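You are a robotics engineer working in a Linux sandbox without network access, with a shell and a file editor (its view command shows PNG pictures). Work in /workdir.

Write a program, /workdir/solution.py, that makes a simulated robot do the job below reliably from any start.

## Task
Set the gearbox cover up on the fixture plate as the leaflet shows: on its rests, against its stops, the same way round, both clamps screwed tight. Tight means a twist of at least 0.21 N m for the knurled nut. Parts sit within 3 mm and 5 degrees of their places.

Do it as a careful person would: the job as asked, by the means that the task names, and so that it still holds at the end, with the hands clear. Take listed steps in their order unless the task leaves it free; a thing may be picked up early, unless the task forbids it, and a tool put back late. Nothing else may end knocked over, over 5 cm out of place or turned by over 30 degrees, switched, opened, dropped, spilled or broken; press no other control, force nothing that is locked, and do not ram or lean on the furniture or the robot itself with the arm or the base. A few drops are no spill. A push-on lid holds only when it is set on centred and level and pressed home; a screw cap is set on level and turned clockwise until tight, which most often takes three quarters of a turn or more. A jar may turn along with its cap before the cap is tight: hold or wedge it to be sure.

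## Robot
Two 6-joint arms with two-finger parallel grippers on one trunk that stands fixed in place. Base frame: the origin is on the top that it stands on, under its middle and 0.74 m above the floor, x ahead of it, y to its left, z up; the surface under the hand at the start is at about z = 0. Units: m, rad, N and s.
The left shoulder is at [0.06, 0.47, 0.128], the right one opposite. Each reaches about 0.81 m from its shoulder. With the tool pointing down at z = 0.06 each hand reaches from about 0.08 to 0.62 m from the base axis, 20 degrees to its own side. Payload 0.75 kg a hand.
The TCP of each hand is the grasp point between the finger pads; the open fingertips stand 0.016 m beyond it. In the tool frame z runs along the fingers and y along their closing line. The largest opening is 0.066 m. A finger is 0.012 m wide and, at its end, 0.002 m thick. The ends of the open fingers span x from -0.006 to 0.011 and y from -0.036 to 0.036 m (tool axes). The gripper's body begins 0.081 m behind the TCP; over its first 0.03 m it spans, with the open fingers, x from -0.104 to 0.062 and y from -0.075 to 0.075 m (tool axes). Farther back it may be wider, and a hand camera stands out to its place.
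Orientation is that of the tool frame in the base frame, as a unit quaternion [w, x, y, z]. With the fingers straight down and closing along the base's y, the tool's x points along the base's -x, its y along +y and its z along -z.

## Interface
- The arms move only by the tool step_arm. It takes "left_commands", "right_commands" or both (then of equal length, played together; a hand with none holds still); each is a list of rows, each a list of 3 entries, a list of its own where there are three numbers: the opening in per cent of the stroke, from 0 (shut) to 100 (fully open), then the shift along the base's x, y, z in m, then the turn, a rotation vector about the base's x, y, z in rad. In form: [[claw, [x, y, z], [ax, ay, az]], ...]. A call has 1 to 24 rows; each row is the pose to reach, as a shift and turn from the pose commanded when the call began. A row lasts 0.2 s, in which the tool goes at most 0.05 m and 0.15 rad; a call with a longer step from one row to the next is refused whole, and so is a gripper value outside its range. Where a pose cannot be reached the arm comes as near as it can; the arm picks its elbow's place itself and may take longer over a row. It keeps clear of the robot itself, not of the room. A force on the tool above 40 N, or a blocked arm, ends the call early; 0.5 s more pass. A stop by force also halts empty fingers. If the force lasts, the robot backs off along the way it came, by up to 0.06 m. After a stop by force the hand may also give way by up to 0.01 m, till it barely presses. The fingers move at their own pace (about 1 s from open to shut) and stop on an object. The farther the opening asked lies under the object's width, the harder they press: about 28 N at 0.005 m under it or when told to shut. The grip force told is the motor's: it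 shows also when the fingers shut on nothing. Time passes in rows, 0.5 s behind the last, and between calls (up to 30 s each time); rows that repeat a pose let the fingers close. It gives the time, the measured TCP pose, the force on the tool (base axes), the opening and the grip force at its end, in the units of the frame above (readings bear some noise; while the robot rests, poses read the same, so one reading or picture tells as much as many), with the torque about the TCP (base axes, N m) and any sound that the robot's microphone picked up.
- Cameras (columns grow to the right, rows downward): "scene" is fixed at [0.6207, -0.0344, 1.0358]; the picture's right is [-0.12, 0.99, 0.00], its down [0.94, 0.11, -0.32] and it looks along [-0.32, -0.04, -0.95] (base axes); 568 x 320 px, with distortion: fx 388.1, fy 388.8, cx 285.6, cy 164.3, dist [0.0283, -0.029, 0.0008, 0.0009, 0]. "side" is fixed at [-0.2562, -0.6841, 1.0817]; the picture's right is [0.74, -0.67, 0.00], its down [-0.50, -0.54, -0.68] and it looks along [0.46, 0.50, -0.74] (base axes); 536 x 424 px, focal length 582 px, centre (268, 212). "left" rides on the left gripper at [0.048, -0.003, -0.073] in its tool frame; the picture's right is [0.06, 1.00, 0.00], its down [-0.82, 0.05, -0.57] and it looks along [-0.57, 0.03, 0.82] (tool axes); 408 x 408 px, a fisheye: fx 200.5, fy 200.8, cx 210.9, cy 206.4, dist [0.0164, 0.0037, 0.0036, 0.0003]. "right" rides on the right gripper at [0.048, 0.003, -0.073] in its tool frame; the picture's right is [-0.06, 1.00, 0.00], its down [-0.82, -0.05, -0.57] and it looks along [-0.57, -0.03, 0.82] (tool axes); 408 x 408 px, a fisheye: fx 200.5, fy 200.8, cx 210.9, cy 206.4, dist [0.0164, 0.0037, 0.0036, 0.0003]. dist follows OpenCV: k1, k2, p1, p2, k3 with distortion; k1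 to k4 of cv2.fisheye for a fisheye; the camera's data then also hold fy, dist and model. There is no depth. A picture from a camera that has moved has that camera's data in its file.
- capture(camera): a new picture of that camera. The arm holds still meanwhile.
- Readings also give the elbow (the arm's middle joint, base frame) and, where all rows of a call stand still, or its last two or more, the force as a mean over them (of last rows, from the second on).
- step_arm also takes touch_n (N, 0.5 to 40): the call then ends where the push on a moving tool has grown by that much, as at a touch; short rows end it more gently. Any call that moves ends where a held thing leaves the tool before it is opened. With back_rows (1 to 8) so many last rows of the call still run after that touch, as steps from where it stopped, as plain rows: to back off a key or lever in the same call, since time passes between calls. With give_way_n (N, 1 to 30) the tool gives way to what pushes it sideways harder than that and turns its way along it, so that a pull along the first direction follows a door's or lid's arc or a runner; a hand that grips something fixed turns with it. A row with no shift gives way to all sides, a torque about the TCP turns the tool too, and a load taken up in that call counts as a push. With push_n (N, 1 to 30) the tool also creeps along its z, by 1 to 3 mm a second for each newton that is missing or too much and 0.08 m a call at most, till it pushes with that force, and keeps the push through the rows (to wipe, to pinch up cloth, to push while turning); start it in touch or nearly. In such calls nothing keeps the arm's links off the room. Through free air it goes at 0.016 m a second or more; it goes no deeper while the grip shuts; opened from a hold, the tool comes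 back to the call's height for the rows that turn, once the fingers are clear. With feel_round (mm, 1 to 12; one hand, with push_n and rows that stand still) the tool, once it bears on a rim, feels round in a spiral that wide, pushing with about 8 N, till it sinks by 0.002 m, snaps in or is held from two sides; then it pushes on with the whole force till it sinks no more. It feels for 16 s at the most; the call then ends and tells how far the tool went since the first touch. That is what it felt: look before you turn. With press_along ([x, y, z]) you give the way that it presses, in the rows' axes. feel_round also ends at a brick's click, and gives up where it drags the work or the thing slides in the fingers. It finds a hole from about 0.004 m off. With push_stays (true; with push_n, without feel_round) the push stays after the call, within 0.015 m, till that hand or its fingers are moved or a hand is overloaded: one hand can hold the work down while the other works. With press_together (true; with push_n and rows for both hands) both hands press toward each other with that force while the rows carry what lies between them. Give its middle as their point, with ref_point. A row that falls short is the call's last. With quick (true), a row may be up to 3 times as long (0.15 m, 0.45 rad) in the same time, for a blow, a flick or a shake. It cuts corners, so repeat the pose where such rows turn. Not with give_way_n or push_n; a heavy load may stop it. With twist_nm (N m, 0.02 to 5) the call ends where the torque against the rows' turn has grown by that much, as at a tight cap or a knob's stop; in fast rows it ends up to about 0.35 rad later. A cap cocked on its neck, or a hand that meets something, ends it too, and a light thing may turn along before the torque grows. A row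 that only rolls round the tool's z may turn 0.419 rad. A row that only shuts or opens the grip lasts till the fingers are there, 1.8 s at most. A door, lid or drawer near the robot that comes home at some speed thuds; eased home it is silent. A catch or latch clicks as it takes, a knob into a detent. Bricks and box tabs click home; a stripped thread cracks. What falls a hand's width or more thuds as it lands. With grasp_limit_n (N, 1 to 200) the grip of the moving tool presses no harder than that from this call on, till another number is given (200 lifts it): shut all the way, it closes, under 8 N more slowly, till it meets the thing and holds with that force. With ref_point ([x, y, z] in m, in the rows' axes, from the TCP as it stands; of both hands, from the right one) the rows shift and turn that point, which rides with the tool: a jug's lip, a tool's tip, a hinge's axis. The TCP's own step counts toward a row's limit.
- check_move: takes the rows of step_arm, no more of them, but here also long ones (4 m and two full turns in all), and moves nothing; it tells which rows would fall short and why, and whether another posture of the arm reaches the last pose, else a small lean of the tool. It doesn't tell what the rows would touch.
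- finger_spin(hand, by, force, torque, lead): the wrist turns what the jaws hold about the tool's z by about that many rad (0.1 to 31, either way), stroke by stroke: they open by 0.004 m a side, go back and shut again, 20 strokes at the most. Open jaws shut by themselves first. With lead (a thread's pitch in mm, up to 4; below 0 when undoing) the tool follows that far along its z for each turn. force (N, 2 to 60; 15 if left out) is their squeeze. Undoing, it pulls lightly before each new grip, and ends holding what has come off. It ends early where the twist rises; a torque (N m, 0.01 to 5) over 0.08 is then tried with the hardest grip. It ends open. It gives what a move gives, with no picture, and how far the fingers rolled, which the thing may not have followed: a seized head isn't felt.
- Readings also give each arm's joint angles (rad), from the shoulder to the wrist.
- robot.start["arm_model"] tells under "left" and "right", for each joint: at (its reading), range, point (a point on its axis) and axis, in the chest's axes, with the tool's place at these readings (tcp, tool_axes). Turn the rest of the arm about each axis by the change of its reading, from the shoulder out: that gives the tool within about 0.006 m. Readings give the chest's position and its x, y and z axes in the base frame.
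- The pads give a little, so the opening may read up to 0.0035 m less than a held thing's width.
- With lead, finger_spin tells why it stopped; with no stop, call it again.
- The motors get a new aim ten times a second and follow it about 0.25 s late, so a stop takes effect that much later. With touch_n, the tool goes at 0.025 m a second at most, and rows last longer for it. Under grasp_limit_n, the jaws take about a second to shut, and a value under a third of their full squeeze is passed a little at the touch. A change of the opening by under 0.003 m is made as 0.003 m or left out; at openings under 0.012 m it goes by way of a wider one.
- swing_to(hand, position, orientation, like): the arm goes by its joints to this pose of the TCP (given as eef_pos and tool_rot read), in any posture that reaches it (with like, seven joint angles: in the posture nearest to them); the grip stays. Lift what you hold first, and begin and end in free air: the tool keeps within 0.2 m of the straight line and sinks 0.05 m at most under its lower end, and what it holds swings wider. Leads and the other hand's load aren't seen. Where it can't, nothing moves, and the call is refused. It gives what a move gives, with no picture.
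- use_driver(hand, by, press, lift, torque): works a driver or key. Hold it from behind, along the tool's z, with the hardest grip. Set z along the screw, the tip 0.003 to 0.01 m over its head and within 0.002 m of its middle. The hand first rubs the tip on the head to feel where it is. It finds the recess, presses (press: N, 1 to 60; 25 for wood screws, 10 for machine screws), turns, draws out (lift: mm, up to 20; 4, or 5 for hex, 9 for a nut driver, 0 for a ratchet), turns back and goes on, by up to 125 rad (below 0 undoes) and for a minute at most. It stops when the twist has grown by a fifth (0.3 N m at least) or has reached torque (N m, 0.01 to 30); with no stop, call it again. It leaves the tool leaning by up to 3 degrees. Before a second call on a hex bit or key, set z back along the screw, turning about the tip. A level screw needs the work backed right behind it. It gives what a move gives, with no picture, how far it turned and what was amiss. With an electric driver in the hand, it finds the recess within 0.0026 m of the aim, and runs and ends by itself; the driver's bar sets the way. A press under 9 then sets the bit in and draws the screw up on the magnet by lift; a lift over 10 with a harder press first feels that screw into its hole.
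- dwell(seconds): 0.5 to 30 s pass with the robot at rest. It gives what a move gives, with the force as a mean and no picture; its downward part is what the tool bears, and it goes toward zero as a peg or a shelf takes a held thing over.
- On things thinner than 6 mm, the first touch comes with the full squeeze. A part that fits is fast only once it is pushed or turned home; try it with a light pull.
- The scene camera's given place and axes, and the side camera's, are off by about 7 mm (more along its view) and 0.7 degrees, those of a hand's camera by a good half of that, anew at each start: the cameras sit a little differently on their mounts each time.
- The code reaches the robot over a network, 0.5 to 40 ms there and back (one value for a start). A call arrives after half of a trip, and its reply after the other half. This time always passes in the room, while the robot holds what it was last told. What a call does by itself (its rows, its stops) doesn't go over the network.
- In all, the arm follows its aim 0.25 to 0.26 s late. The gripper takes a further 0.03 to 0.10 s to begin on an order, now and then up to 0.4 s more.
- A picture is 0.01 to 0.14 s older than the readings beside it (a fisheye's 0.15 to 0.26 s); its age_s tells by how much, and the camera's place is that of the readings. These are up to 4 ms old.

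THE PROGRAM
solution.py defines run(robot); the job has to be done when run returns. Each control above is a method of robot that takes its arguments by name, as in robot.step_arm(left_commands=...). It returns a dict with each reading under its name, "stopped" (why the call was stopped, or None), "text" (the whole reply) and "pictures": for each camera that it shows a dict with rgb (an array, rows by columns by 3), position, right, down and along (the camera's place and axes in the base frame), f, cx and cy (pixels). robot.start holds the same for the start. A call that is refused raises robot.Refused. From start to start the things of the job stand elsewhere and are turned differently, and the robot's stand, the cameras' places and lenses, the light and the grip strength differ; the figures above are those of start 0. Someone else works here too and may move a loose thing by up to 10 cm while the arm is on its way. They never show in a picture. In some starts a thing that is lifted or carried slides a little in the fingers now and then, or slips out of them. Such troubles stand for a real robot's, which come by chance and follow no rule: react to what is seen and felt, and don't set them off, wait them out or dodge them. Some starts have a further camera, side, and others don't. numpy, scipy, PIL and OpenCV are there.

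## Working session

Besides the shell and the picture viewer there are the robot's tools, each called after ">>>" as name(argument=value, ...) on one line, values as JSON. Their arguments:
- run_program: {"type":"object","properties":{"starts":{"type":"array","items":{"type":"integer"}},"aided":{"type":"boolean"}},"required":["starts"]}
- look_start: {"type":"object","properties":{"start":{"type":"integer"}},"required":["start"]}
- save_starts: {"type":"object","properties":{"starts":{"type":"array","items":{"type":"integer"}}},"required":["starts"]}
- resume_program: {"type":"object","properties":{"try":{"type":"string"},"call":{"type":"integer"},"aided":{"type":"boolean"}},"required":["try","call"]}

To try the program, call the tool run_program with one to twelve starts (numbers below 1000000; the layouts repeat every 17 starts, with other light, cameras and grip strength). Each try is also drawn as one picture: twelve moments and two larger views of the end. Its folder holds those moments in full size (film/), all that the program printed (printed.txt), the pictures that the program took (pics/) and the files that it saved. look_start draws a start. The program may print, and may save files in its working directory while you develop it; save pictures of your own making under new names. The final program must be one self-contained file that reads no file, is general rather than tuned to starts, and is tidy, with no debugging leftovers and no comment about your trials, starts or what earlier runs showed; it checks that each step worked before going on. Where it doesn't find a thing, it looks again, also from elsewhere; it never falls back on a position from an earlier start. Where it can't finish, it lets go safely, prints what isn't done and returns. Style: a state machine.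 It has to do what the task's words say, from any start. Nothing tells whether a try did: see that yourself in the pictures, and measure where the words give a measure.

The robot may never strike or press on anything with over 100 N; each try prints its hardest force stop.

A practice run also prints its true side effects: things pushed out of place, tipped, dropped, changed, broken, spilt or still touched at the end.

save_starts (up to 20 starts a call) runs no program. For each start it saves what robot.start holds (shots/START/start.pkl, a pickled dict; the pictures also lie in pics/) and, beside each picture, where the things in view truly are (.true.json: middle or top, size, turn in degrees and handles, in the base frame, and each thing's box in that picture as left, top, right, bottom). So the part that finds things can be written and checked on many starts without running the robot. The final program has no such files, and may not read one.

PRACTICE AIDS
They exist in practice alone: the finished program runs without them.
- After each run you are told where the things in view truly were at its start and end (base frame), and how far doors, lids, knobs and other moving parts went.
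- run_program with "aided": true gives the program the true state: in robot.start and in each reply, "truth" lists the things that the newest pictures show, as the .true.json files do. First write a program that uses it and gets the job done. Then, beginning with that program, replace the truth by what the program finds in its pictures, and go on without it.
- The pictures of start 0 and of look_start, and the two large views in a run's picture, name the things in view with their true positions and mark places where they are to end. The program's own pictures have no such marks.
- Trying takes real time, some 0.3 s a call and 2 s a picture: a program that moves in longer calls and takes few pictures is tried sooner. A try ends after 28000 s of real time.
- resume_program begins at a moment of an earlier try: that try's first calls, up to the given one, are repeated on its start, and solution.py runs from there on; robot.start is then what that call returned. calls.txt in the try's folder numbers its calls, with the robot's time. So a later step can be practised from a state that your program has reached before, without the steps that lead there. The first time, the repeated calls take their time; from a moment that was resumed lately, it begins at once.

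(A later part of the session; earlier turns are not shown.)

>>> run_program(starts=[0,13,4], aided=true)

```text
start 0: the program ran to its end; ended at 227 s after 297 calls; force stops 0; side effects: none; picture: runs/004_start0/film.png
truly, at the start (base frame, m): fixture plate middle [0.342, -0.09, 0.054], turned -90.0 degrees; rest button middle [0.327, 0.085, 0.026], turned -90.0 degrees; rest button middle [0.422, 0.331, 0.008], turned 5.0 degrees; rest button middle [0.376, 0.24, 0.025], turned -126.0 degrees; stop post middle [0.473, -0.146, 0.033], turned 104.0 degrees; stop post middle [0.415, 0.164, 0.033], turned -68.0 degrees; stop post middle [0.564, 0.188, 0.009], turned 89.0 degrees; cast gearbox cover middle [0.472, 0.14, 0.025], turned 93.0 degrees; heel clamp middle [0.43, -0.28, 0.041], turned -90.0 degrees; heel clamp middle [0.43, -0.36, 0.041], turned -90.0 degrees; knurled nut middle [0.501, -0.34, 0.02], turned 93.0 degrees; knurled nut middle [0.359, -0.454, 0.013], turned 177.0 degrees; measuring fixture kit board middle [0.372, -0.09, 0.012], turned -90.0 degrees; clamp holder middle [0.432, -0.32, 0.036], turned -90.0 degrees; red banana plug middle [0.252, 0.295, 0.006], turned -90.0 degrees; red test lead middle [0.406, 0.316, 0.003]
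truly, at the end (base frame, m): fixture plate middle [0.342, -0.09, 0.054], turned -90.0 degrees; rest button middle [0.327, 0.085, 0.026], turned -90.0 degrees; rest button middle [0.422, 0.331, 0.008], turned 5.0 degrees; rest button middle [0.376, 0.24, 0.025], turned -126.0 degrees; stop post middle [0.473, -0.146, 0.033], turned 104.0 degrees; stop post middle [0.415, 0.164, 0.033], turned -68.0 degrees; stop post middle [0.564, 0.188, 0.009], turned 89.0 degrees; cast gearbox cover middle [0.472, 0.14, 0.025], turned 93.0 degrees; heel clamp middle [0.43, -0.28, 0.041], turned -90.0 degrees; heel clamp middle [0.43, -0.36, 0.041], turned -90.0 degrees; knurled nut middle [0.501, -0.34, 0.02], turned 93.0 degrees; knurled nut middle [0.359, -0.454, 0.013], turned 177.0 degrees; measuring fixture kit board middle [0.372, -0.09, 0.012], turned -90.0 degrees; black banana plug middle [0.252, -0.475, 0.006], turned -90.0 degrees; black banana plug middle [0.252, -0.515, 0.006], turned -90.0 degrees; green banana plug middle [0.252, -0.56, 0.006], turned -90.0 degrees
[-0.2  0.1  0.2] [5.1, 5.2, -0.9]
right [0, 1, 0] [-0.9  1.   0.8] [-1.0, -2.1, -5.0]
right [0, 1, 0] [0.4 0.7 1.2] [-0.2, -2.7, -4.8]
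right [0, -1, 0] [0.  0.1 0.3] [2.3, 1.5, -3.1]
right [0, -1, 0] [-0.1  0.1  0.2] [5.4, 8.4, 1.9]
right [0, -1, 0] [-0.1 -0.3 -0.2] [8.1, 11.1, 2.1]
right [0, -1, 0] [-0.1  0.   0. ] [7.2, 10.5, 1.2]
right [0, -1, 0] [-0.5 -1.1 -1.2] [7.5, 12.0, 1.3]
right [0, -1, 0] [ 0.3 -1.3 -0.1] [8.7, 11.9, 2.4]
right [0, 0, 1] [ 0.  -0.1  0.1] [3.9, 7.8, -1.2]
right [0, 0, 1] [-0.1 -0.3  0.2] [2.5, 4.4, -3.3]
right [0, 0, 1] [0.1 0.1 0.3] [3.9, 5.9, -2.5]
right [0, 0, 1] [-0.6 -0.7  0.4] [1.7, 4.0, -3.0]
right [0, 0, -1] [ 0.3 -0.1  0.9] [7.3, 9.6, -0.2]
right [0, 0, -1] [0.1 0.1 0.1] [7.8, 10.4, 1.1]
right [0, 0, -1] [0.3 0.3 0.1] [7.0, 10.3, 1.2]
right [0, 0, -1] [0.1 0.3 0. ] [7.4, 10.8, 1.5]
right [0, 0, -1] [0.2 0.2 0. ] [7.3, 9.8, 2.6]
right [0, 0, -1] [ 0.  -0.3 -1.3] [6.4, 10.9, 1.2]
60 0.04 0.0
30 0.02 0.1
0 0.0 22.3
left [1, 0, 0] [ 0.3 -0.5 -1.3] [1.6, -2.9, 2.8]
left [1, 0, 0] [ 0.1 -0.2 -0.2] [1.4, -2.7, 2.8]
left [1, 0, 0] [ 1.2  0.5 -0.3] [1.8, -3.8, 2.8]
left [1, 0, 0] [ 0.5  0.5 -0.4] [0.8, -3.3, 3.3]
left [-1, 0, 0] [ 0.   0.  -0.1] [0.9, -0.4, 3.1]
left [-1, 0, 0] [ 0.   0.  -0.1] [-1.4, 3.0, -0.6]
left [-1, 0, 0] [-0.7  0.1 -0.8] [2.1, -3.6, 2.8]
left [-1, 0, 0] [-0.4 -1.  -6.7] [5.0, -7.5, 2.1]
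left [-1, 0, 0] [-0.1  0.  -0.3] [4.6, -8.5, 3.1]
left [-1, 0, 0] [-1.3 -0.1 -9.3] [8.3, -16.6, 2.9]
left [0, 1, 0] [-0.5  0.8  0.5] [9.7, -19.2, 4.5]
left [0, 1, 0] [-0.5  0.6  0.3] [10.9, -19.9, 5.2]
left [0, 1, 0] [-0.2  0.4 -0.5] [10.2, -21.7, 5.6]
left [0, 1, 0] [0.  0.4 0.5] [11.1, -20.9, 6.0]
left [0, -1, 0] [0.  0.2 0.4] [4.9, -10.0, 0.5]
left [0, -1, 0] [ 0.3 -0.6  5.4] [-4.6, 8.7, -6.4]
left [0, -1, 0] [-0.2  0.   0.9] [-5.7, 8.9, -5.5]
left [0, -1, 0] [ 0.1 -0.5  9.3] [-6.5, 14.6, -5.9]
left [0, -1, 0] [ 0.4 -0.1  3.3] [-6.8, 13.7, -5.6]
left [0, -1, 0] [ 0.5 -1.2  0. ] [-4.5, 9.4, -2.8]
left [0, 0, 1] [-0.4 -0.1  0. ] [0.2, 0.8, 0.5]
left [0, 0, 1] [-0.2  0.7  0.3] [-3.9, 7.0, -2.6]
left [0, 0, 1] [-0.2  0.2  1.2] [-3.7, 6.9, -1.3]
left [0, 0, 1] [-0.3  0.3  0.7] [-3.9, 7.0, -0.9]
left [0, 0, -1] [-0.3 -0.2  0. ] [-3.1, 5.7, -1.8]
left [0, 0, -1] [  0.5  -1.1 -14.3] [6.3, -11.0, 2.3]
left [0, 0, -1] [ 0.  -0.5  3.1] [-3.5, 5.8, -3.9]
left [0, 0, -1] [0.  0.  4.4] [-3.6, 8.5, -3.4]
left [0, 0, -1] [0.  0.  0.1] [2.0, -2.9, 3.2]
left [0, 0, -1] [ 0.  -0.1 -0.1] [-4.1, 7.7, -2.5]
60 0.04 0.1
30 0.02 0.0
0 0.0 22.0

start 13: the program ran to its end; ended at 241 s after 297 calls; force stops 0; side effects: none; picture: runs/004_start13/film.png
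truly, at the start (base frame, m): fixture plate middle [0.29, -0.103, 0.054], turned -173.0 degrees; rest button middle [0.324, 0.178, 0.025], turned 45.0 degrees; rest button middle [0.296, 0.232, 0.025], turned 97.0 degrees; rest button middle [0.277, 0.195, 0.026], turned -90.0 degrees; stop post middle [0.437, 0.019, 0.033], turned 168.0 degrees; stop post middle [0.26, 0.182, 0.021], turned 22.0 degrees; stop post middle [0.349, 0.218, 0.033], turned 75.0 degrees; cast gearbox cover middle [0.422, 0.14, 0.025], turned 93.0 degrees; heel clamp middle [0.38, -0.28, 0.041], turned -90.0 degrees; heel clamp middle [0.38, -0.36, 0.041], turned -90.0 degrees; knurled nut middle [0.272, -0.28, 0.02], turned -90.0 degrees; knurled nut middle [0.463, -0.335, 0.02], turned -157.0 degrees; measuring fixture kit board middle [0.322, -0.09, 0.012], turned -90.0 degrees; clamp holder middle [0.382, -0.32, 0.036], turned -90.0 degrees; leaflet middle [0.594, -0.025, 0.133], turned -90.0 degrees; red test lead middle [0.356, 0.315, 0.003]
truly, at the end (base frame, m): fixture plate middle [0.29, -0.103, 0.054], turned -173.0 degrees; rest button middle [0.324, 0.178, 0.025], turned 45.0 degrees; rest button middle [0.296, 0.232, 0.025], turned 97.0 degrees; rest button middle [0.277, 0.195, 0.026], turned -90.0 degrees; stop post middle [0.437, 0.019, 0.033], turned 168.0 degrees; stop post middle [0.26, 0.182, 0.021], turned 22.0 degrees; stop post middle [0.349, 0.218, 0.033], turned 75.0 degrees; cast gearbox cover middle [0.422, 0.14, 0.025], turned 93.0 degrees; heel clamp middle [0.38, -0.28, 0.041], turned -90.0 degrees; heel clamp middle [0.38, -0.36, 0.041], turned -90.0 degrees; knurled nut middle [0.272, -0.28, 0.02], turned -90.0 degrees; knurled nut middle [0.463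, -0.335, 0.02], turned -157.0 degrees; measuring fixture kit board middle [0.322, -0.09, 0.012], turned -90.0 degrees; black banana plug middle [0.202, -0.475, 0.006], turned -90.0 degrees; black banana plug middle [0.202, -0.515, 0.006], turned -90.0 degrees; black test lead middle [0.356, -0.495, 0.003]

right [0, 1, 0] [-0.5  0.3  0.2] [0.5, 0.2, -2.9]
right [0, 1, 0] [-0.5  0.5  0.2] [0.2, 0.4, -3.4]
right [0, 1, 0] [-0.2  0.   0.3] [-2.1, -3.5, -5.5]
right [0, -1, 0] [0.2 0.5 0.2] [1.0, 0.4, -3.0]
right [0, -1, 0] [0.  0.  0.2] [0.3, 2.7, -3.5]
right [0, -1, 0] [0.1 0.  0.1] [3.0, 5.5, -0.6]
right [0, -1, 0] [ 0.1 -0.2  0.1] [4.8, 8.8, 1.6]
right [0, -1, 0] [-0.2 -1.  -0.8] [6.1, 12.1, 1.5]
right [0, -1, 0] [ 0.3 -1.3  0.2] [6.9, 12.5, 1.9]
right [0, 0, 1] [ 0.  -0.2  0. ] [6.7, 12.3, 1.3]
right [0, 0, 1] [ 0.1 -0.2  0.1] [5.3, 8.3, -0.3]
right [0, 0, 1] [ 0.1 -0.2  0. ] [3.6, 6.1, -2.6]
right [0, 0, 1] [-0.8 -0.7  0.9] [2.4, 3.4, -3.4]
right [0, 0, -1] [-0.1 -0.2  0.2] [3.8, 5.9, -1.7]
right [0, 0, -1] [0.4 0.2 0.2] [6.7, 10.7, 0.7]
right [0, 0, -1] [0.2 0.3 0.1] [5.4, 8.8, 0.6]
right [0, 0, -1] [ 0.6  0.3 -0.1] [5.3, 8.5, 1.0]
right [0, 0, -1] [ 0.2  0.2 -0.4] [6.4, 10.4, 1.6]
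right [0, 0, -1] [0.  0.1 0. ] [6.1, 10.0, 2.7]
60 0.04 0.1
30 0.02 0.0
0 0.0 26.2
left [1, 0, 0] [ 1.3 -0.3 -0.2] [-0.9, 0.6, 1.7]
left [1, 0, 0] [ 1.5  0.  -0.4] [0.0, -0.3, 1.3]
left [1, 0, 0] [ 1.2  0.3 -0.1] [-1.5, 1.3, 1.9]
left [1, 0, 0] [0.7 0.1 0. ] [-0.7, -0.1, 1.0]
left [-1, 0, 0] [0. 0. 0.] [-1.0, 1.2, 0.4]
left [-1, 0, 0] [0.1 0.  0. ] [0.2, 2.4, 0.7]
left [-1, 0, 0] [-0.1  0.1  0.1] [0.2, 2.7, 0.4]
left [-1, 0, 0] [-1.4 -0.4 -0.1] [0.8, 1.0, 1.7]
left [-1, 0, 0] [-0.1 -0.1 -0.4] [0.5, 0.2, 1.0]
left [-1, 0, 0] [-1.2 -0.9 -3.9] [0.1, -0.7, 0.3]
left [0, 1, 0] [ -0.2  -0.7 -12.4] [3.2, -7.8, -0.5]
left [0, 1, 0] [-0.2  1.1 -0.6] [6.2, -15.6, 3.5]
left [0, 1, 0] [-0.4  0.9  0.3] [7.1, -17.8, 4.1]
left [0, 1, 0] [-0.3  0.9 -0.2] [7.2, -19.9, 4.1]
left [0, -1, 0] [0.  0.  0.1] [5.0, -13.3, 1.2]
left [0, -1, 0] [0.  0.1 6.9] [-3.6, 9.5, -6.0]
left [0, -1, 0] [ 0.  -0.1  5.8] [-4.5, 12.5, -5.4]
left [0, -1, 0] [ 0.1 -0.3  4.8] [-5.3, 13.8, -4.3]
left [0, -1, 0] [ 0.6 -1.2 -0.3] [-2.3, 6.7, -1.9]
left [0, -1, 0] [0.  0.  0.3] [-1.9, 6.3, -0.8]
left [0, 0, 1] [ 0.1 -0.8 -9.7] [2.9, -6.5, 1.6]
left [0, 0, 1] [-0.7  1.2 10.8] [-2.0, 6.5, -1.0]
left [0, 0, 1] [ 0.1 -0.2  0.5] [-1.2, 3.8, -0.1]
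left [0, 0, 1] [-0.2  0.4  0.5] [-1.9, 4.3, -0.7]
left [0, 0, -1] [ 0.  -0.2 -0.9] [-1.4, 4.8, 0.5]
left [0, 0, -1] [ 0.1 -0.5 -1.5] [0.4, -0.8, 1.8]
left [0, 0, -1] [  0.   -1.4 -18.9] [5.3, -15.2, 3.6]
left [0, 0, -1] [-0.1  0.1  0.3] [-0.3, -0.1, -2.6]
left [0, 0, -1] [0.  0.  0.2] [3.4, -8.1, 0.2]
left [0, 0, -1] [ 0.2 -0.5 -2.4] [6.3, -16.0, 3.7]
60 0.04 0.0
30 0.02 0.0
0 0.0 25.9

start 4: the program ran to its end; ended at 244 s after 297 calls; force stops 1, the hardest at 40 N; side effects: none; picture: runs/004_start4/film.png
truly, at the start (base frame, m): fixture plate middle [0.394, -0.042, 0.054], turned -73.0 degrees; rest button middle [0.35, 0.239, 0.025], turned -103.0 degrees; rest button middle [0.433, 0.292, 0.025], turned -87.0 degrees; rest button middle [0.308, 0.217, 0.02], turned -159.0 degrees; stop post middle [0.362, 0.138, 0.033], turned -84.0 degrees; stop post middle [0.47, 0.309, 0.033], turned -139.0 degrees; stop post middle [0.525, 0.246, 0.033], turned -96.0 degrees; cast gearbox cover middle [0.472, 0.19, 0.025], turned 93.0 degrees; heel clamp middle [0.43, -0.23, 0.041], turned -90.0 degrees; heel clamp middle [0.43, -0.31, 0.041], turned -90.0 degrees; knurled nut middle [0.322, -0.23, 0.02], turned -90.0 degrees; knurled nut middle [0.351, -0.317, 0.02], turned 147.0 degrees; measuring fixture kit board middle [0.372, -0.04, 0.012], turned -90.0 degrees; clamp holder middle [0.432, -0.27, 0.036], turned -90.0 degrees; red banana plug middle [0.252, 0.345, 0.006], turned -90.0 degrees; leaflet middle [0.645, -0.048, 0.133], turned -90.0 degrees
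truly, at the end (base frame, m): fixture plate middle [0.394, -0.042, 0.054], turned -73.0 degrees; rest button middle [0.35, 0.239, 0.025], turned -103.0 degrees; rest button middle [0.433, 0.292, 0.025], turned -87.0 degrees; rest button middle [0.308, 0.217, 0.02], turned -159.0 degrees; stop post middle [0.362, 0.138, 0.033], turned -84.0 degrees; stop post middle [0.47, 0.309, 0.033], turned -139.0 degrees; stop post middle [0.525, 0.246, 0.033], turned -96.0 degrees; cast gearbox cover middle [0.472, 0.19, 0.025], turned 93.0 degrees; heel clamp middle [0.43, -0.23, 0.041], turned -90.0 degrees; heel clamp middle [0.43, -0.31, 0.041], turned -90.0 degrees; knurled nut middle [0.322, -0.23, 0.02], turned -90.0 degrees; knurled nut middle [0.351, -0.317, 0.02], turned 147.0 degrees; measuring fixture kit board middle [0.372, -0.04, 0.012], turned -90.0 degrees; black banana plug middle [0.252, -0.425, 0.006], turned -90.0 degrees; black banana plug middle [0.252, -0.465, 0.006], turned -90.0 degrees; green banana plug middle [0.252, -0.51, 0.006], turned -90.0 degrees
t [0, -1, 0] [0.  0.  0.1] [7.4, 10.1, 2.2]
right [0, -1, 0] [-0.1  0.   0. ] [9.9, 12.4, 3.7]
right [0, -1, 0] [-0.7 -1.1 -2.9] [12.5, 16.8, 4.4]
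right [0, -1, 0] [-0.1 -0.4 -1.2] [13.3, 17.4, 5.1]
right [0, -1, 0] [ 0.4 -0.5 -1.2] [12.9, 17.4, 4.6]
right [0, 0, 1] [ 0.  -0.1  0.1] [8.2, 10.7, 0.7]
right [0, 0, 1] [ 0.  -0.1  0.2] [7.9, 10.1, 0.0]
right [0, 0, 1] [-0.1 -0.2  2.1] [11.7, 15.5, 2.2]
right [0, 0, 1] [-0.9 -1.2  0.7] [-0.7, -0.5, -4.5]
right [0, 0, -1] [ 0.1 -0.1  0.4] [3.1, 4.4, -2.1]
right [0, 0, -1] [0.1 0.2 0.2] [8.8, 14.4, 2.9]
right [0, 0, -1] [0.4 0.3 0.1] [10.5, 15.3, 4.4]
right [0, 0, -1] [ 0.1 -0.3 -2. ] [13.1, 17.0, 4.5]
right [0, 0, -1] [-0.2 -0.3 -1.8] [12.9, 18.7, 4.5]
right [0, 0, -1] [ 0.  -0.1  0. ] [7.0, 10.0, 1.7]
60 0.0399 0.0
30 0.0201 0.0
0 0.0 26.0
STOP stopped in row 6 (left hand): the force on the tool passed its limit at 40 N (the readings are from after the stop); the commanded pose is now the measured one
left [1, 0, 0] [ 1.7  1.5 -8.7] [2.5, -5.7, 0.3]
left [1, 0, 0] [ 0.8  0.5 -9. ] [6.6, -10.4, 1.7]
left [1, 0, 0] [ 0.4 -0.4 -0.5] [5.8, -11.4, 1.3]
left [1, 0, 0] [1.1 1.  6.9] [-2.7, 3.5, -2.8]
left [-1, 0, 0] [0.4 0.8 4.1] [-1.6, 2.8, -2.9]
left [-1, 0, 0] [-0.3 -0.2 -0.1] [1.1, -2.6, 0.0]
left [-1, 0, 0] [0.1 0.1 0.1] [-0.2, 1.2, -0.1]
left [-1, 0, 0] [-0.4 -0.6 -5.6] [4.9, -7.4, 1.1]
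left [-1, 0, 0] [-0.5 -0.3 -0.1] [4.5, -8.2, 0.9]
left [-1, 0, 0] [-1.2 -0.1 -5. ] [9.5, -12.5, 2.2]
left [0, 1, 0] [0.  1.3 1. ] [10.5, -13.4, 2.8]
left [0, 1, 0] [-0.1  0.  -0.1] [10.2, -14.3, 2.5]
left [0, 1, 0] [ 0.   1.2 -0.7] [11.4, -17.1, 4.9]
left [0, 1, 0] [-0.6  0.9  0.7] [10.8, -16.2, 4.5]
left [0, -1, 0] [-0.9 -0.7 -0.4] [7.5, -10.8, 1.8]
left [0, -1, 0] [-0.8 -0.5  2.7] [-3.1, 4.6, -4.6]
left [0, -1, 0] [-0.6 -0.8  6.8] [-4.5, 8.2, -5.2]
left [0, -1, 0] [-0.6 -0.8  4.5] [-6.9, 11.6, -4.0]
left [0, -1, 0] [-0.4 -1.   3.7] [-7.6, 12.1, -4.0]
left [0, -1, 0] [ 0.2 -0.6  1.2] [-4.9, 7.5, -3.1]
left [0, 0, 1] [ 0.1 -0.1  0.4] [-5.0, 6.5, -1.5]
left [0, 0, 1] [0.6 0.7 1. ] [-3.8, 6.0, -0.6]
left [0, 0, 1] [-0.4 -0.1 -0.2] [-1.8, 2.5, -0.9]
left [0, 0, 1] [-0.1  0.2  0. ] [-1.7, 2.4, -0.8]
left [0, 0, -1] [0.6 0.5 0.9] [-3.2, 5.2, -1.3]
left [0, 0, -1] [ 0.3 -0.5 -0.7] [-3.5, 5.0, 0.1]
left [0, 0, -1] [-0.4 -0.3 -0.2] [-1.2, 2.6, 0.6]
left [0, 0, -1] [ 0.1 -0.1 -0.1] [-2.0, 2.5, 2.2]
left [0, 0, -1] [ -0.3  -1.2 -10.9] [2.9, -5.2, 2.0]
left [0, 0, -1] [ 0.2 -0.4 -0.4] [2.1, -4.2, 2.0]
60 0.0399 0.1
30 0.0201 0.0
0 0.0 25.4
```

```bash
cd /workdir; cat > dev/k0.py <<'E'
import numpy as np,cv2,pickle
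from scipy.spatial.transform import Rotation as Rot
from scipy.optimize import least_squares
from scipy import ndimage as ndi
np.set_printoptions(precision=4,suppress=True,linewidth=170)
def rv(v): return Rot.from_rotvec(v).as_matrix()
def qR(q): return Rot.from_quat([q[1],q[2],q[3],q[0]]).as_matrix()
def T(R=np.eye(3),p=(0,0,0)):
    M=np.eye(4);M[:3,:3]=R;M[:3,3]=p;return M
def X(v): return T(rv(v[3:]),v[:3])
def L(M): return np.r_[M[:3,3],Rot.from_matrix(M[:3,:3]).as_rotvec()]
inv=np.linalg.inv
def ap(M,P): return np.asarray(P)@M[:3,:3].T+M[:3,3]
def camT(p):
    R=np.c_[p['right'],p['down'],p['along']];u,_,v=np.linalg.svd(R);return T(u@v,p['position'])
def proj(p,P):
    P=np.asarray(P,float);r=np.hypot(P[...,0],P[...,1])+1e-12;th=np.arctan2(r,P[...,2]);k=p['dist'];t2=th*th
    d=th*(1+t2*(k[0]+t2*(k[1]+t2*(k[2]+t2*k[3]))))/r
    return np.stack([p['f']*d*P[...,0]+p['cx'],p['fy']*d*P[...,1]+p['cy']],-1)
def ray(p,uv):
    uv=np.asarray(uv,float);x=(uv[...,0]-p['cx'])/p['f'];y=(uv[...,1]-p['cy'])/p['fy'];d=np.hypot(x,y)+1e-12;th=d.copy();k=p['dist']
    for i in range(6):
        t2=th*th;th=d/(1+t2*(k[0]+t2*(k[1]+t2*(k[2]+t2*k[3]))))
    s=np.sin(th)/d;return np.stack([x*s,y*s,np.cos(th)],-1)
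def samp(im,uv):
    sh=uv.shape[:-1];m=uv.reshape(-1,sh[-1],2).astype(np.float32)
    o=cv2.remap(im,m,None,cv2.INTER_LINEAR,borderMode=cv2.BORDER_CONSTANT);return o.reshape(sh+im.shape[2:])
def ortho(p,C,xr,yr,res,z=0):
    xs=np.arange(xr[0],xr[1],res);ys=np.arange(yr[0],yr[1],res)
    G=np.stack(list(np.meshgrid(xs,ys))+[np.full((len(ys),len(xs)),z)],-1)
    return samp(p['rgb'],proj(p,ap(C,G)))
E
cat > dev/t1.py <<'E'
from k0 import *
Lg=pickle.load(open('../runs/003_start0/log.pkl','rb'))
d=[d for d in Lg if d['tag']=='stud'][0];p=d['pic']
# clicked in the x5 turned crop
def px(x,y): return (400-1-((x+.5)/5-.5),260-1-((y+.5)/5-.5))
H={(0,0):(130,762),(1,0):(230,779),(2,0):(347,796),(3,0):(479,809),(4,0):(627,817),(5,0):(787,818),(6,0):(952,811),(7,0):(1116,794),(8,0):(1271,770),(0,1):(150,633),(3,1):(487,660),(4,1):(629,664),(5,1):(781,661),(7,1):(1097,640),(8,1):(1245,622),(1,2):(271,519),(4,2):(635,520),(8,2):(1218,484),(4,3):(645,389),(8,3):(1191,357),(4,4):(654,274),(8,4):(1166,246),(3,5):(554,184),(8,5):(1143,151)}
uv=np.array([px(*v) for v in H.values()]);G=np.array([[(i-4)*.025,(j-2.5)*.025,0] for i,j in H])
W=T(rv([0,0,-np.pi/2]),[.342,-.09,.032]);C0=inv(camT(p))@W
r=least_squares(lambda v:(proj(p,ap(C0@X(v),G))-uv).ravel(),np.zeros(6));print(r.x,r.fun.std())
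C=C0@X(r.x);Ci=inv(C)
def hit(q,z=0):
    dd=Ci[:3,:3]@ray(p,px(*q));return Ci[:3,3]+dd*(z-Ci[2,3])/dd[2]
for q in [(37,852),(1419,870),(1215,78),(750,955),(700,103)]: print(hit(q))
print(L(W@Ci@inv(camT(p))), (W@Ci)[:3,3],p['position'])
cv2.imwrite('../v/a.png',ortho(p,C,(-.135,.135),(-.1,.1),.0002)[::-1,:,::-1])
E
cd dev; python3 t1.py
```

```text
[-0.0024 -0.0069  0.0015  0.0144  0.0053  0.0185] 0.13338598762785556
[-0.1221 -0.0839  0.    ]
[ 0.1222 -0.0837  0.    ]
[0.1217 0.0831 0.    ]
[ 0.0187 -0.0837  0.    ]
[0.0057 0.0827 0.    ]
[ 0.0081  0.0037  0.0028 -0.0053  0.0144 -0.0185] [ 0.2711 -0.1367  0.1905] [ 0.2628 -0.1365  0.1908]
```

```bash
cd /workdir/dev; cat > k1.py <<'E'
from k0 import *
HOLES=np.array([[(i-4)*.025,(j-2.5)*.025,0] for j in range(6) for i in range(9) if (i,j) not in((2,1),(6,1))])
def gn(f,x,it=5,eps=1e-6):
    for i in range(it):
        r=f(x);J=np.stack([(f(x+eps*e)-r)/eps for e in np.eye(len(x))],1)
        x=x-np.linalg.solve(J.T@J+1e-9*np.eye(len(x)),J.T@r)
    return x,J
def lattice(p,C):
    "C: camera<-plate guess; returns refined to some lattice shift"
    gray=p['rgb'].astype(np.float32).mean(2)
    xs=np.arange(-.18,.18,.001);ys=np.arange(-.14,.14,.001)
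    G=np.stack(list(np.meshgrid(xs,ys))+[np.zeros((len(ys),len(xs)))],-1)
    uv=proj(p,ap(C,G));o=samp(gray,uv)
    bg=cv2.medianBlur(o.astype(np.uint8),17).astype(np.float32)
    b=cv2.GaussianBlur(o,(0,0),1.3)
    ring=cv2.morphologyEx(b,cv2.MORPH_CLOSE,cv2.getStructuringElement(cv2.MORPH_ELLIPSE,(11,11)))
    s=(np.minimum(bg,ring)-b)/(bg+10)
    m=(s==cv2.dilate(s,np.ones((13,13))))&(s>.15)&(bg<170)&(bg>35)
    P=G[m];U=uv[m]
    if len(P)<8:return None
    D=P[:,None,:2]-P[None,:,:2];n=np.linalg.norm(D,axis=2);nb=(n>.021)&(n<.029)
    a=np.angle(np.exp(4j*np.arctan2(D[...,1],D[...,0])[nb]).sum())/4
    good=nb&(np.cos(4*(np.arctan2(D[...,1],D[...,0])-a))>.8)
    k=np.argmax(good.sum(1)+good@good.sum(1)*.2-np.linalg.norm(ap(C,P),axis=1))
    C=C@T(rv([0,0,a]),P[k]);Rr=ray(p,U)
    for rad in(.04,.06,.085,.12,.25,.25):
        Ci=inv(C);d=Rr@Ci[:3,:3].T;Q=Ci[:3,3]+d*(-Ci[2,3]/d[:,2:]);I=np.round(Q/.025)*.025
        ok=(np.linalg.norm(Q-I,axis=1)<(.004 if rad<.2 else .0025))&(np.linalg.norm(I,axis=1)<rad)
        if ok.sum()<4:return None
        x,_=gn(lambda v:np.r_[(proj(p,ap(C@X(v),I[ok]))-U[ok]).ravel(),v/[.03,.03,.03,.1,.1,.1]],np.zeros(6),3);C=C@X(x)
    return C,I[ok]
def refine(p,C,it=2):
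    gray=p['rgb'].astype(np.float32).mean(2)
    g=np.linspace(-.008,.008,33);gx,gy=np.meshgrid(g,g);rr=np.hypot(gx,gy).ravel();O=np.c_[gx.ravel(),gy.ravel(),0*rr]
    for i in range(it):
        pa=samp(gray,proj(p,ap(C,HOLES[:,None]+O)))
        ring=pa[:,(rr>.006)&(rr<.008)];bg=np.median(ring,1);flat=(np.percentile(ring,95,axis=1)-np.percentile(ring,5,axis=1))/(bg+1)
        lo=pa[:,rr<.003].min(1)
        w=np.clip(((bg-.25*(bg-lo))[:,None]-pa)/((bg-lo)[:,None]*.5+1),0,1)*(rr<.0055)
        ar=w.sum(1)*.25;cen=(w@O)/(w.sum(1)[:,None]+1e-6)
        Pc=ap(C,HOLES);cosv=np.abs(Pc@C[:3,2])/np.linalg.norm(Pc,axis=1)
        ok=(flat<.3)&(bg>35)&(lo<.7*bg)&(ar>8)&(ar<50)&(cosv>.45)
        if ok.sum()<6:return None
        U=proj(p,ap(C,HOLES[ok]+cen[ok]));H=HOLES[ok]-[0,0,.0007]
        wt=np.ones(ok.sum())
        for k in range(3):
            x,J=gn(lambda v:((proj(p,ap(C@X(v),H))-U)*wt[:,None]).ravel(),np.zeros(6),2);C=C@X(x)
            e=np.linalg.norm(proj(p,ap(C,H))-U,axis=1);wt=1/np.sqrt(1+(e/.5)**2)
    return C,ok.sum(),np.sqrt(np.mean(e**2)),H,U
def plate(p,C0):
    r=lattice(p,C0)
    if r is None:return None
    C,I=r;gray=p['rgb'].astype(np.float32).mean(2)
    a=Rot.from_matrix((inv(C0)@C)[:3,:3]).as_rotvec()[2]
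    best=None
    E=np.array([[x,s*.084,0,0,s,0] for x in np.linspace(-.115,.115,24) for s in(-1,1)]+[[s*.122,y,0,s,0,0] for y in np.linspace(-.078,.078,16) for s in(-1,1)])
    for i in range(9):
        for j in range(6):
            o=np.array([(i-4)*.025,(j-2.5)*.025,0]);Cc=C@T(p=-o)
            out=(np.abs(I+o)[:,:2]>[.11,.07]).any(1).sum()
            gi=samp(gray,proj(p,ap(Cc,E[:,:3]-.004*E[:,3:]))[None])[0];go=samp(gray,proj(p,ap(Cc,E[:,:3]+.013*E[:,3:]))[None])[0]
            sc=((gi<150)&(gi>35)&(np.abs(go-gi)>30)).sum()-(gi>160).sum()-5*out-np.linalg.norm((inv(C0)@Cc)[:3,3])*300
            if best is None or sc>best[0]:best=sc,Cc
    return refine(p,best[1])
if __name__=='__main__':
    import sys
    for run in sys.argv[1:]:
        Lg=pickle.load(open(f'../runs/{run}/log.pkl','rb'));st=pickle.load(open(f'../runs/{run}/start.pkl','rb'))
        t=[t for t in st['truth'] if t['name']=='fixture plate'][0]
        W=T(rv([0,0,np.radians(t['yaw'])]),t['centre'][:2]+[.032]);out=[]
        for d in Lg:
            p=d['pic'];r=plate(p,inv(camT(p))@W)
            if r is None: print(d['cam'],d['tag'],None);continue
            Ct=W@inv(r[0]);Cr=camT(p)
            if run==sys.argv[1] and d['tag'] not in('small','grip'): print(d['cam'],d['tag'],r[1],'%.2f'%r[2],np.round((Ct[:3,3]-Cr[:3,3])*1000,1),np.round(np.degrees(Rot.from_matrix(Ct[:3,:3]@Cr[:3,:3].T).as_rotvec()),2),d[d['cam']+'_joint angles'])
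            e={k:v for k,v in d.items() if k!='pic'};e.update(Ct=Ct,Cr=Cr,C=r[0],n=r[1],rms=r[2],H=r[3],U=r[4],K={k:v for k,v in p.items() if k!='rgb'});out.append(e)
        pickle.dump((st['arm_model'],W,out),open(f'cal_{run}.pkl','wb'))
E
time python3 k1.py 004_start0 004_start13 004_start4
```

```text
right 0 45 0.21 [ 5.8 -3.4 -1.6] [-0.54  0.7  -1.04] [0.932, 0.408, 0.0, 1.196, 0.0, 1.531, 0.93]
right roll 48 0.20 [ 3.2  2.1 -2. ] [ 0.02  0.71 -1.08] [0.93, 0.421, 0.0, 1.227, 0.014, 1.492, -0.284]
right roll 46 0.19 [-0.8  1.6 -2.7] [ 0.16  0.78 -1.26] [0.929, 0.422, 0.0, 1.262, 0.005, 1.471, -0.991]
right roll 47 0.18 [-2.5 -1.3 -3.4] [ 0.21  1.2  -1.15] [0.929, 0.422, 0.0, 1.26, 0.005, 1.475, -1.691]
right roll 49 0.20 [ 0.8  1.6 -2.8] [ 0.11  0.61 -0.96] [0.939, 0.421, 0.0, 1.241, -0.019, 1.497, -0.641]
right roll 46 0.19 [ 6.4 -0.  -1.8] [-0.25  0.69 -0.89] [0.948, 0.421, 0.0, 1.23, -0.033, 1.503, 0.428]
right roll 44 0.25 [ 7.5 -2.8 -1.5] [-0.49  0.78 -0.99] [0.942, 0.421, 0.0, 1.248, -0.017, 1.475, 1.114]
right roll 48 0.25 [ 6.3 -6.5 -2.3] [-0.53  1.11 -0.91] [0.939, 0.421, 0.0, 1.251, -0.014, 1.477, 1.813]
right roll 47 0.21 [ 3.6 -7.8 -2.9] [-0.55  1.48 -1.  ] [0.937, 0.421, 0.0, 1.253, -0.014, 1.482, 2.513]
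right roll 48 0.22 [ 7.  -4.5 -2.6] [-0.62  0.96 -1.06] [0.918, 0.419, 0.0, 1.239, 0.031, 1.499, 1.443]
right roll 46 0.22 [ 6.   0.7 -2.1] [-0.29  0.67 -1.14] [0.918, 0.419, 0.0, 1.237, 0.031, 1.497, 0.394]
right r 40 0.22 [-0.6 -1.1 -2.5] [ 0.36  0.78 -1.2 ] [1.161, 0.805, 0.0, 0.59, -0.187, 1.85, -0.984]
right r 44 0.17 [ 0.3 -7.9 -2.1] [-0.4   1.34 -1.51] [1.007, 0.438, 0.0, 1.204, -0.164, 1.627, -3.053]
right r 45 0.19 [ 0.4 -8.3 -2. ] [-0.28  1.25 -1.34] [1.007, 0.433, 0.0, 1.211, -0.166, 1.623, -3.054]
right r 45 0.20 [ 0.5 -8.1 -2.5] [-0.32  1.22 -1.4 ] [1.007, 0.431, 0.0, 1.213, -0.166, 1.623, -3.06]
right r 45 0.16 [ 0.7 -8.1 -2.4] [-0.35  1.31 -1.36] [1.009, 0.428, 0.0, 1.22, -0.168, 1.616, -3.06]
right r 31 0.22 [ 0.7  2.2 -3.2] [ 0.29  0.96 -0.74] [0.592, 0.037, 0.0, 1.648, 0.187, 1.714, -0.913]
right r 46 0.20 [ 6.7 -6.6 -2.8] [-0.62  0.76 -1.38] [1.204, 0.005, 0.0, 1.742, -0.227, 1.302, 2.246]
right r 40 0.20 [ 4.4  0.6 -3.5] [-0.02  0.57 -0.93] [0.686, 0.007, 0.0, 1.621, 0.187, 1.532, 0.131]
right r 36 0.24 [ 0.8 -0.5 -1.9] [-0.19  0.39 -1.14] [1.098, 0.735, 0.0, 0.595, 0.098, 2.182, -0.295]
right r 27 0.15 [ 0.7  4.  -1. ] [ 0.21  1.39 -0.68] [0.574, -0.34, 0.0, 2.002, 0.295, 1.379, -1.253]
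right r 27 0.25 [ 3.3  2.6 -2.7] [ 0.71  1.23 -0.91] [0.668, -0.497, 0.0, 2.18, 0.03, 1.138, -0.616]
right r 42 0.32 [ 0.9 -1.5 -3.2] [ 0.21  0.78 -1.58] [1.213, 0.358, 0.0, 1.185, -0.312, 1.803, -0.974]
right r 45 0.18 [ 2.8 -8.9 -2.8] [-0.11  1.13 -1.71] [1.08, 0.162, 0.0, 1.564, -0.41, 1.363, -3.054]
right r 45 0.17 [ 3.4 -9.  -3.1] [-0.02  1.3  -1.59] [1.082, 0.162, 0.0, 1.566, -0.41, 1.361, -3.056]
right r 42 0.24 [ 3.7 -8.6 -3.2] [ 0.01  1.31 -1.58] [1.082, 0.161, 0.0, 1.571, -0.41, 1.36, -3.056]
right r 44 0.22 [ 3.6 -8.8 -3.3] [-0.01  1.32 -1.57] [1.082, 0.157, 0.0, 1.576, -0.41, 1.354, -3.056]
right r 40 0.20 [ 3.7  1.9 -1.5] [-0.07  0.71 -0.93] [1.122, 0.182, 0.0, 1.539, -0.033, 1.391, -0.173]
right r 50 0.21 [ 8.  -3.6 -2. ] [-0.36  0.75 -0.82] [0.969, 0.565, 0.0, 0.778, -0.159, 1.967, 0.932]
right r 38 0.12 [ 5.6 -3.5 -4.3] [-0.38  1.45 -0.57] [0.536, 0.075, 0.0, 1.785, 0.295, 1.157, 1.435]
right r 32 0.13 [ 5.5  0.  -3.3] [ 0.06  0.44 -1.43] [0.689, -0.075, 0.0, 1.855, -0.044, 1.295, 0.452]
right r 47 0.23 [ 7.3 -3.3 -1.7] [-0.63  0.68 -0.83] [1.042, 0.737, 0.0, 0.506, 0.007, 2.012, 0.984]
right r 17 0.13 [ 6.3 -0.7 -2.6] [-0.65  0.75 -0.87] [0.77, -0.089, 0.0, 1.937, 0.204, 1.415, 0.857]
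right r 47 0.15 [ 0.2  1.  -2. ] [-0.55  0.66 -0.78] [0.819, 0.848, 0.0, 0.318, 0.344, 2.096, -0.45]
right r 33 0.20 [ 6.2 -0.5 -2.6] [-0.2   0.5  -0.89] [0.935, 0.579, 0.0, 1.127, -0.101, 1.866, 0.382]
right r 47 0.17 [ 4.2  1.3 -2. ] [ 0.12  0.87 -1.3 ] [1.133, 0.415, 0.0, 1.241, -0.213, 1.44, -0.307]
right r 49 0.20 [-0.3  0.9 -4. ] [ 0.49  0.49 -1.06] [0.855, 0.485, 0.0, 1.101, -0.183, 1.906, -0.874]
right small0 42 0.22 [ 7.2 -1.7 -2. ] [-0.49  0.73 -1.09] [0.934, 0.421, 0.0, 1.278, -0.002, 1.443, 0.932]
left 0 41 0.21 [-1.4 -2.2  3.5] [-0.5  -1.4  -3.17] [1.066, 0.911, 0.0, 0.295, 0.0, 1.943, 1.061]
left roll 41 0.20 [-1.2 -2.7  3.7] [-0.44 -1.25 -3.19] [1.066, 0.925, 0.0, 0.274, 0.0, 1.948, 1.061]
left roll 41 0.24 [-2.  -2.   3.3] [-0.51 -1.45 -3.26] [1.066, 0.925, 0.0, 0.3, 0.0, 1.932, 1.087]
left roll 42 0.20 [-2.  -1.8  3.1] [-0.47 -1.38 -3.66] [1.07, 0.925, 0.0, 0.307, -0.005, 1.925, 1.148]
left roll 42 0.21 [-1.8 -2.4  3.6] [-0.42 -1.36 -3.29] [1.07, 0.925, 0.0, 0.307, -0.005, 1.925, 1.157]
left roll 43 0.21 [-2.1 -2.8  3.5] [-0.4  -1.4  -3.04] [1.07, 0.925, 0.0, 0.305, -0.005, 1.925, 1.154]
left roll 42 0.25 [-1.4 -1.9  3.5] [-0.41 -1.35 -3.1 ] [1.072, 0.932, 0.0, 0.276, -0.005, 1.936, 1.1]
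left roll 40 0.30 [-1.6 -2.5  7. ] [-0.87 -1.59 -2.68] [1.075, 0.935, 0.0, 0.325, -0.005, 1.908, 1.045]
left roll 40 0.24 [-1.4 -2.5  3.1] [-0.54 -1.43 -3.09] [1.075, 0.937, 0.0, 0.305, 0.002, 1.915, 0.93]
left roll 39 0.27 [-1.4 -3.3  3.6] [-0.44 -1.47 -3.01] [1.075, 0.953, 0.0, 0.248, 0.002, 1.943, 0.869]
left roll 39 0.26 [-2.1 -2.3  3.1] [-0.72 -1.7  -3.16] [1.075, 0.953, 0.0, 0.258, 0.002, 1.936, 0.866]
left r 40 0.28 [-1.6 -2.8  2.7] [-0.54 -1.65 -3.13] [1.077, 0.951, 0.0, 0.257, 0.002, 1.937, 0.866]
left r 36 0.26 [-1.6 -4.   3.1] [-0.67 -1.5  -2.73] [1.087, 0.951, 0.0, 0.251, -0.042, 1.984, 0.705]
left r 34 0.21 [ 0.  -3.7  4.4] [-0.54 -2.16 -3.2 ] [1.012, 0.126, 0.0, 1.51, 0.093, 1.442, -0.012]
left r 39 0.17 [-3.9 -0.4  3. ] [ 0.17 -2.63 -3.37] [1.203, 0.403, 0.0, 1.381, -0.175, 0.944, 0.693]
left r 44 0.20 [-3.   1.3  2.1] [-0.92 -2.7  -2.54] [0.96, 0.733, 0.0, 0.78, 0.419, 1.372, 1.855]
left r 44 0.23 [-1.7  0.9  5.5] [-1.87 -2.11 -2.17] [0.977, 0.969, 0.0, 0.278, 0.34, 1.67, 1.841]
left r 37 0.23 [-0.4 -3.6  1.4] [-1.1  -1.35 -2.88] [1.054, 0.614, 0.0, 1.038, 0.089, 1.688, 0.34]
left r 44 0.28 [-1.5 -1.6  1.5] [-0.46 -1.62 -3.14] [1.229, 0.899, 0.0, 0.314, -0.061, 1.845, 0.363]
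left r 47 0.19 [-1.  -3.2  3.1] [-0.81 -2.71 -2.66] [0.887, 0.539, 0.0, 0.988, 0.253, 1.504, -0.393]
left r 33 0.14 [-3.1 -1.6  3.7] [-0.69 -1.08 -3.58] [1.117, 0.243, 0.0, 1.379, -0.028, 1.641, 1.527]
left r 22 0.25 [-2.3 -3.1  3.9] [-0.85 -0.8  -2.85] [1.176, 0.824, 0.0, 0.38, 0.075, 2.171, 1.332]
left r 32 0.18 [-2.3  1.   0.9] [-0.96 -2.53 -3.08] [1.1, 0.565, 0.0, 1.122, 0.312, 1.311, 1.309]
left r 36 0.26 [-3.6 -0.9 -0.2] [-1.56 -2.17 -2.18] [1.168, 0.963, 0.0, 0.278, 0.202, 1.862, 1.272]
left r 20 0.15 [-6.4 -1.9  4.6] [ 0.99 -0.76 -3.7 ] [1.101, 0.391, 0.0, 1.253, -0.438, 1.285, 1.778]
left r 37 0.24 [-1.1 -1.9  1.3] [-1.27 -2.46 -2.22] [1.121, 0.983, 0.0, 0.236, 0.295, 1.871, 1.154]
left r 38 0.28 [-1.6 -2.1  1.5] [-1.24 -1.92 -2.64] [1.122, 0.991, 0.0, 0.22, 0.295, 1.876, 1.155]
left r 37 0.29 [-0.9 -2.   2.8] [-1.85 -1.98 -2.47] [1.075, 1.005, 0.0, 0.288, 0.365, 1.937, 0.942]
left r 47 0.26 [-5.8  0.9  3.1] [-0.32 -2.2  -3.33] [1.21, 0.534, 0.0, 1.011, -0.002, 1.236, 2.058]
left r 46 0.30 [-7.  -0.   3.9] [-0.32 -2.18 -3.22] [1.218, 0.897, 0.0, 0.307, -0.079, 1.649, 2.105]
left r 41 0.29 [-5.4 -0.7  4.2] [-0.41 -2.34 -3.27] [1.239, 0.634, 0.0, 0.934, -0.023, 1.299, 2.056]
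left r 40 0.17 [-0.4 -3.8  2.3] [-1.49 -2.03 -1.83] [0.99, 0.97, 0.0, 0.255, 0.377, 1.92, 0.48]
left r 35 0.29 [-2.  -2.9  4.1] [-0.86 -1.14 -3.51] [1.096, 0.991, 0.0, 0.239, -0.035, 2.011, 1.15]
left r 33 0.20 [-1.4 -3.4  4.7] [-0.86 -1.1  -2.96] [1.098, 1.002, 0.0, 0.251, -0.047, 2.014, 1.1]
left r 38 0.17 [-0.6  1.4  1.7] [-0.63 -2.71 -2.71] [0.738, 0.307, 0.0, 1.457, 0.508, 1.4, 1.077]
left r 42 0.34 [-3.2 -3.9  1.2] [-1.05 -1.8  -2.84] [1.103, 0.873, 0.0, 0.298, 0.124, 2.065, 0.724]
left r 43 0.32 [-0.4 -3.1 -0.2] [-1.13 -1.16 -2.86] [1.103, 0.876, 0.0, 0.297, 0.119, 2.065, 0.696]
left small0 42 0.29 [-1.8 -2.8  2.2] [-1.12 -1.52 -3.11] [1.105, 0.901, 0.0, 0.262, 0.115, 2.072, 0.712]
left r None
left r None
real	0m16.624s
user	0m15.510s
sys	0m1.485s
```

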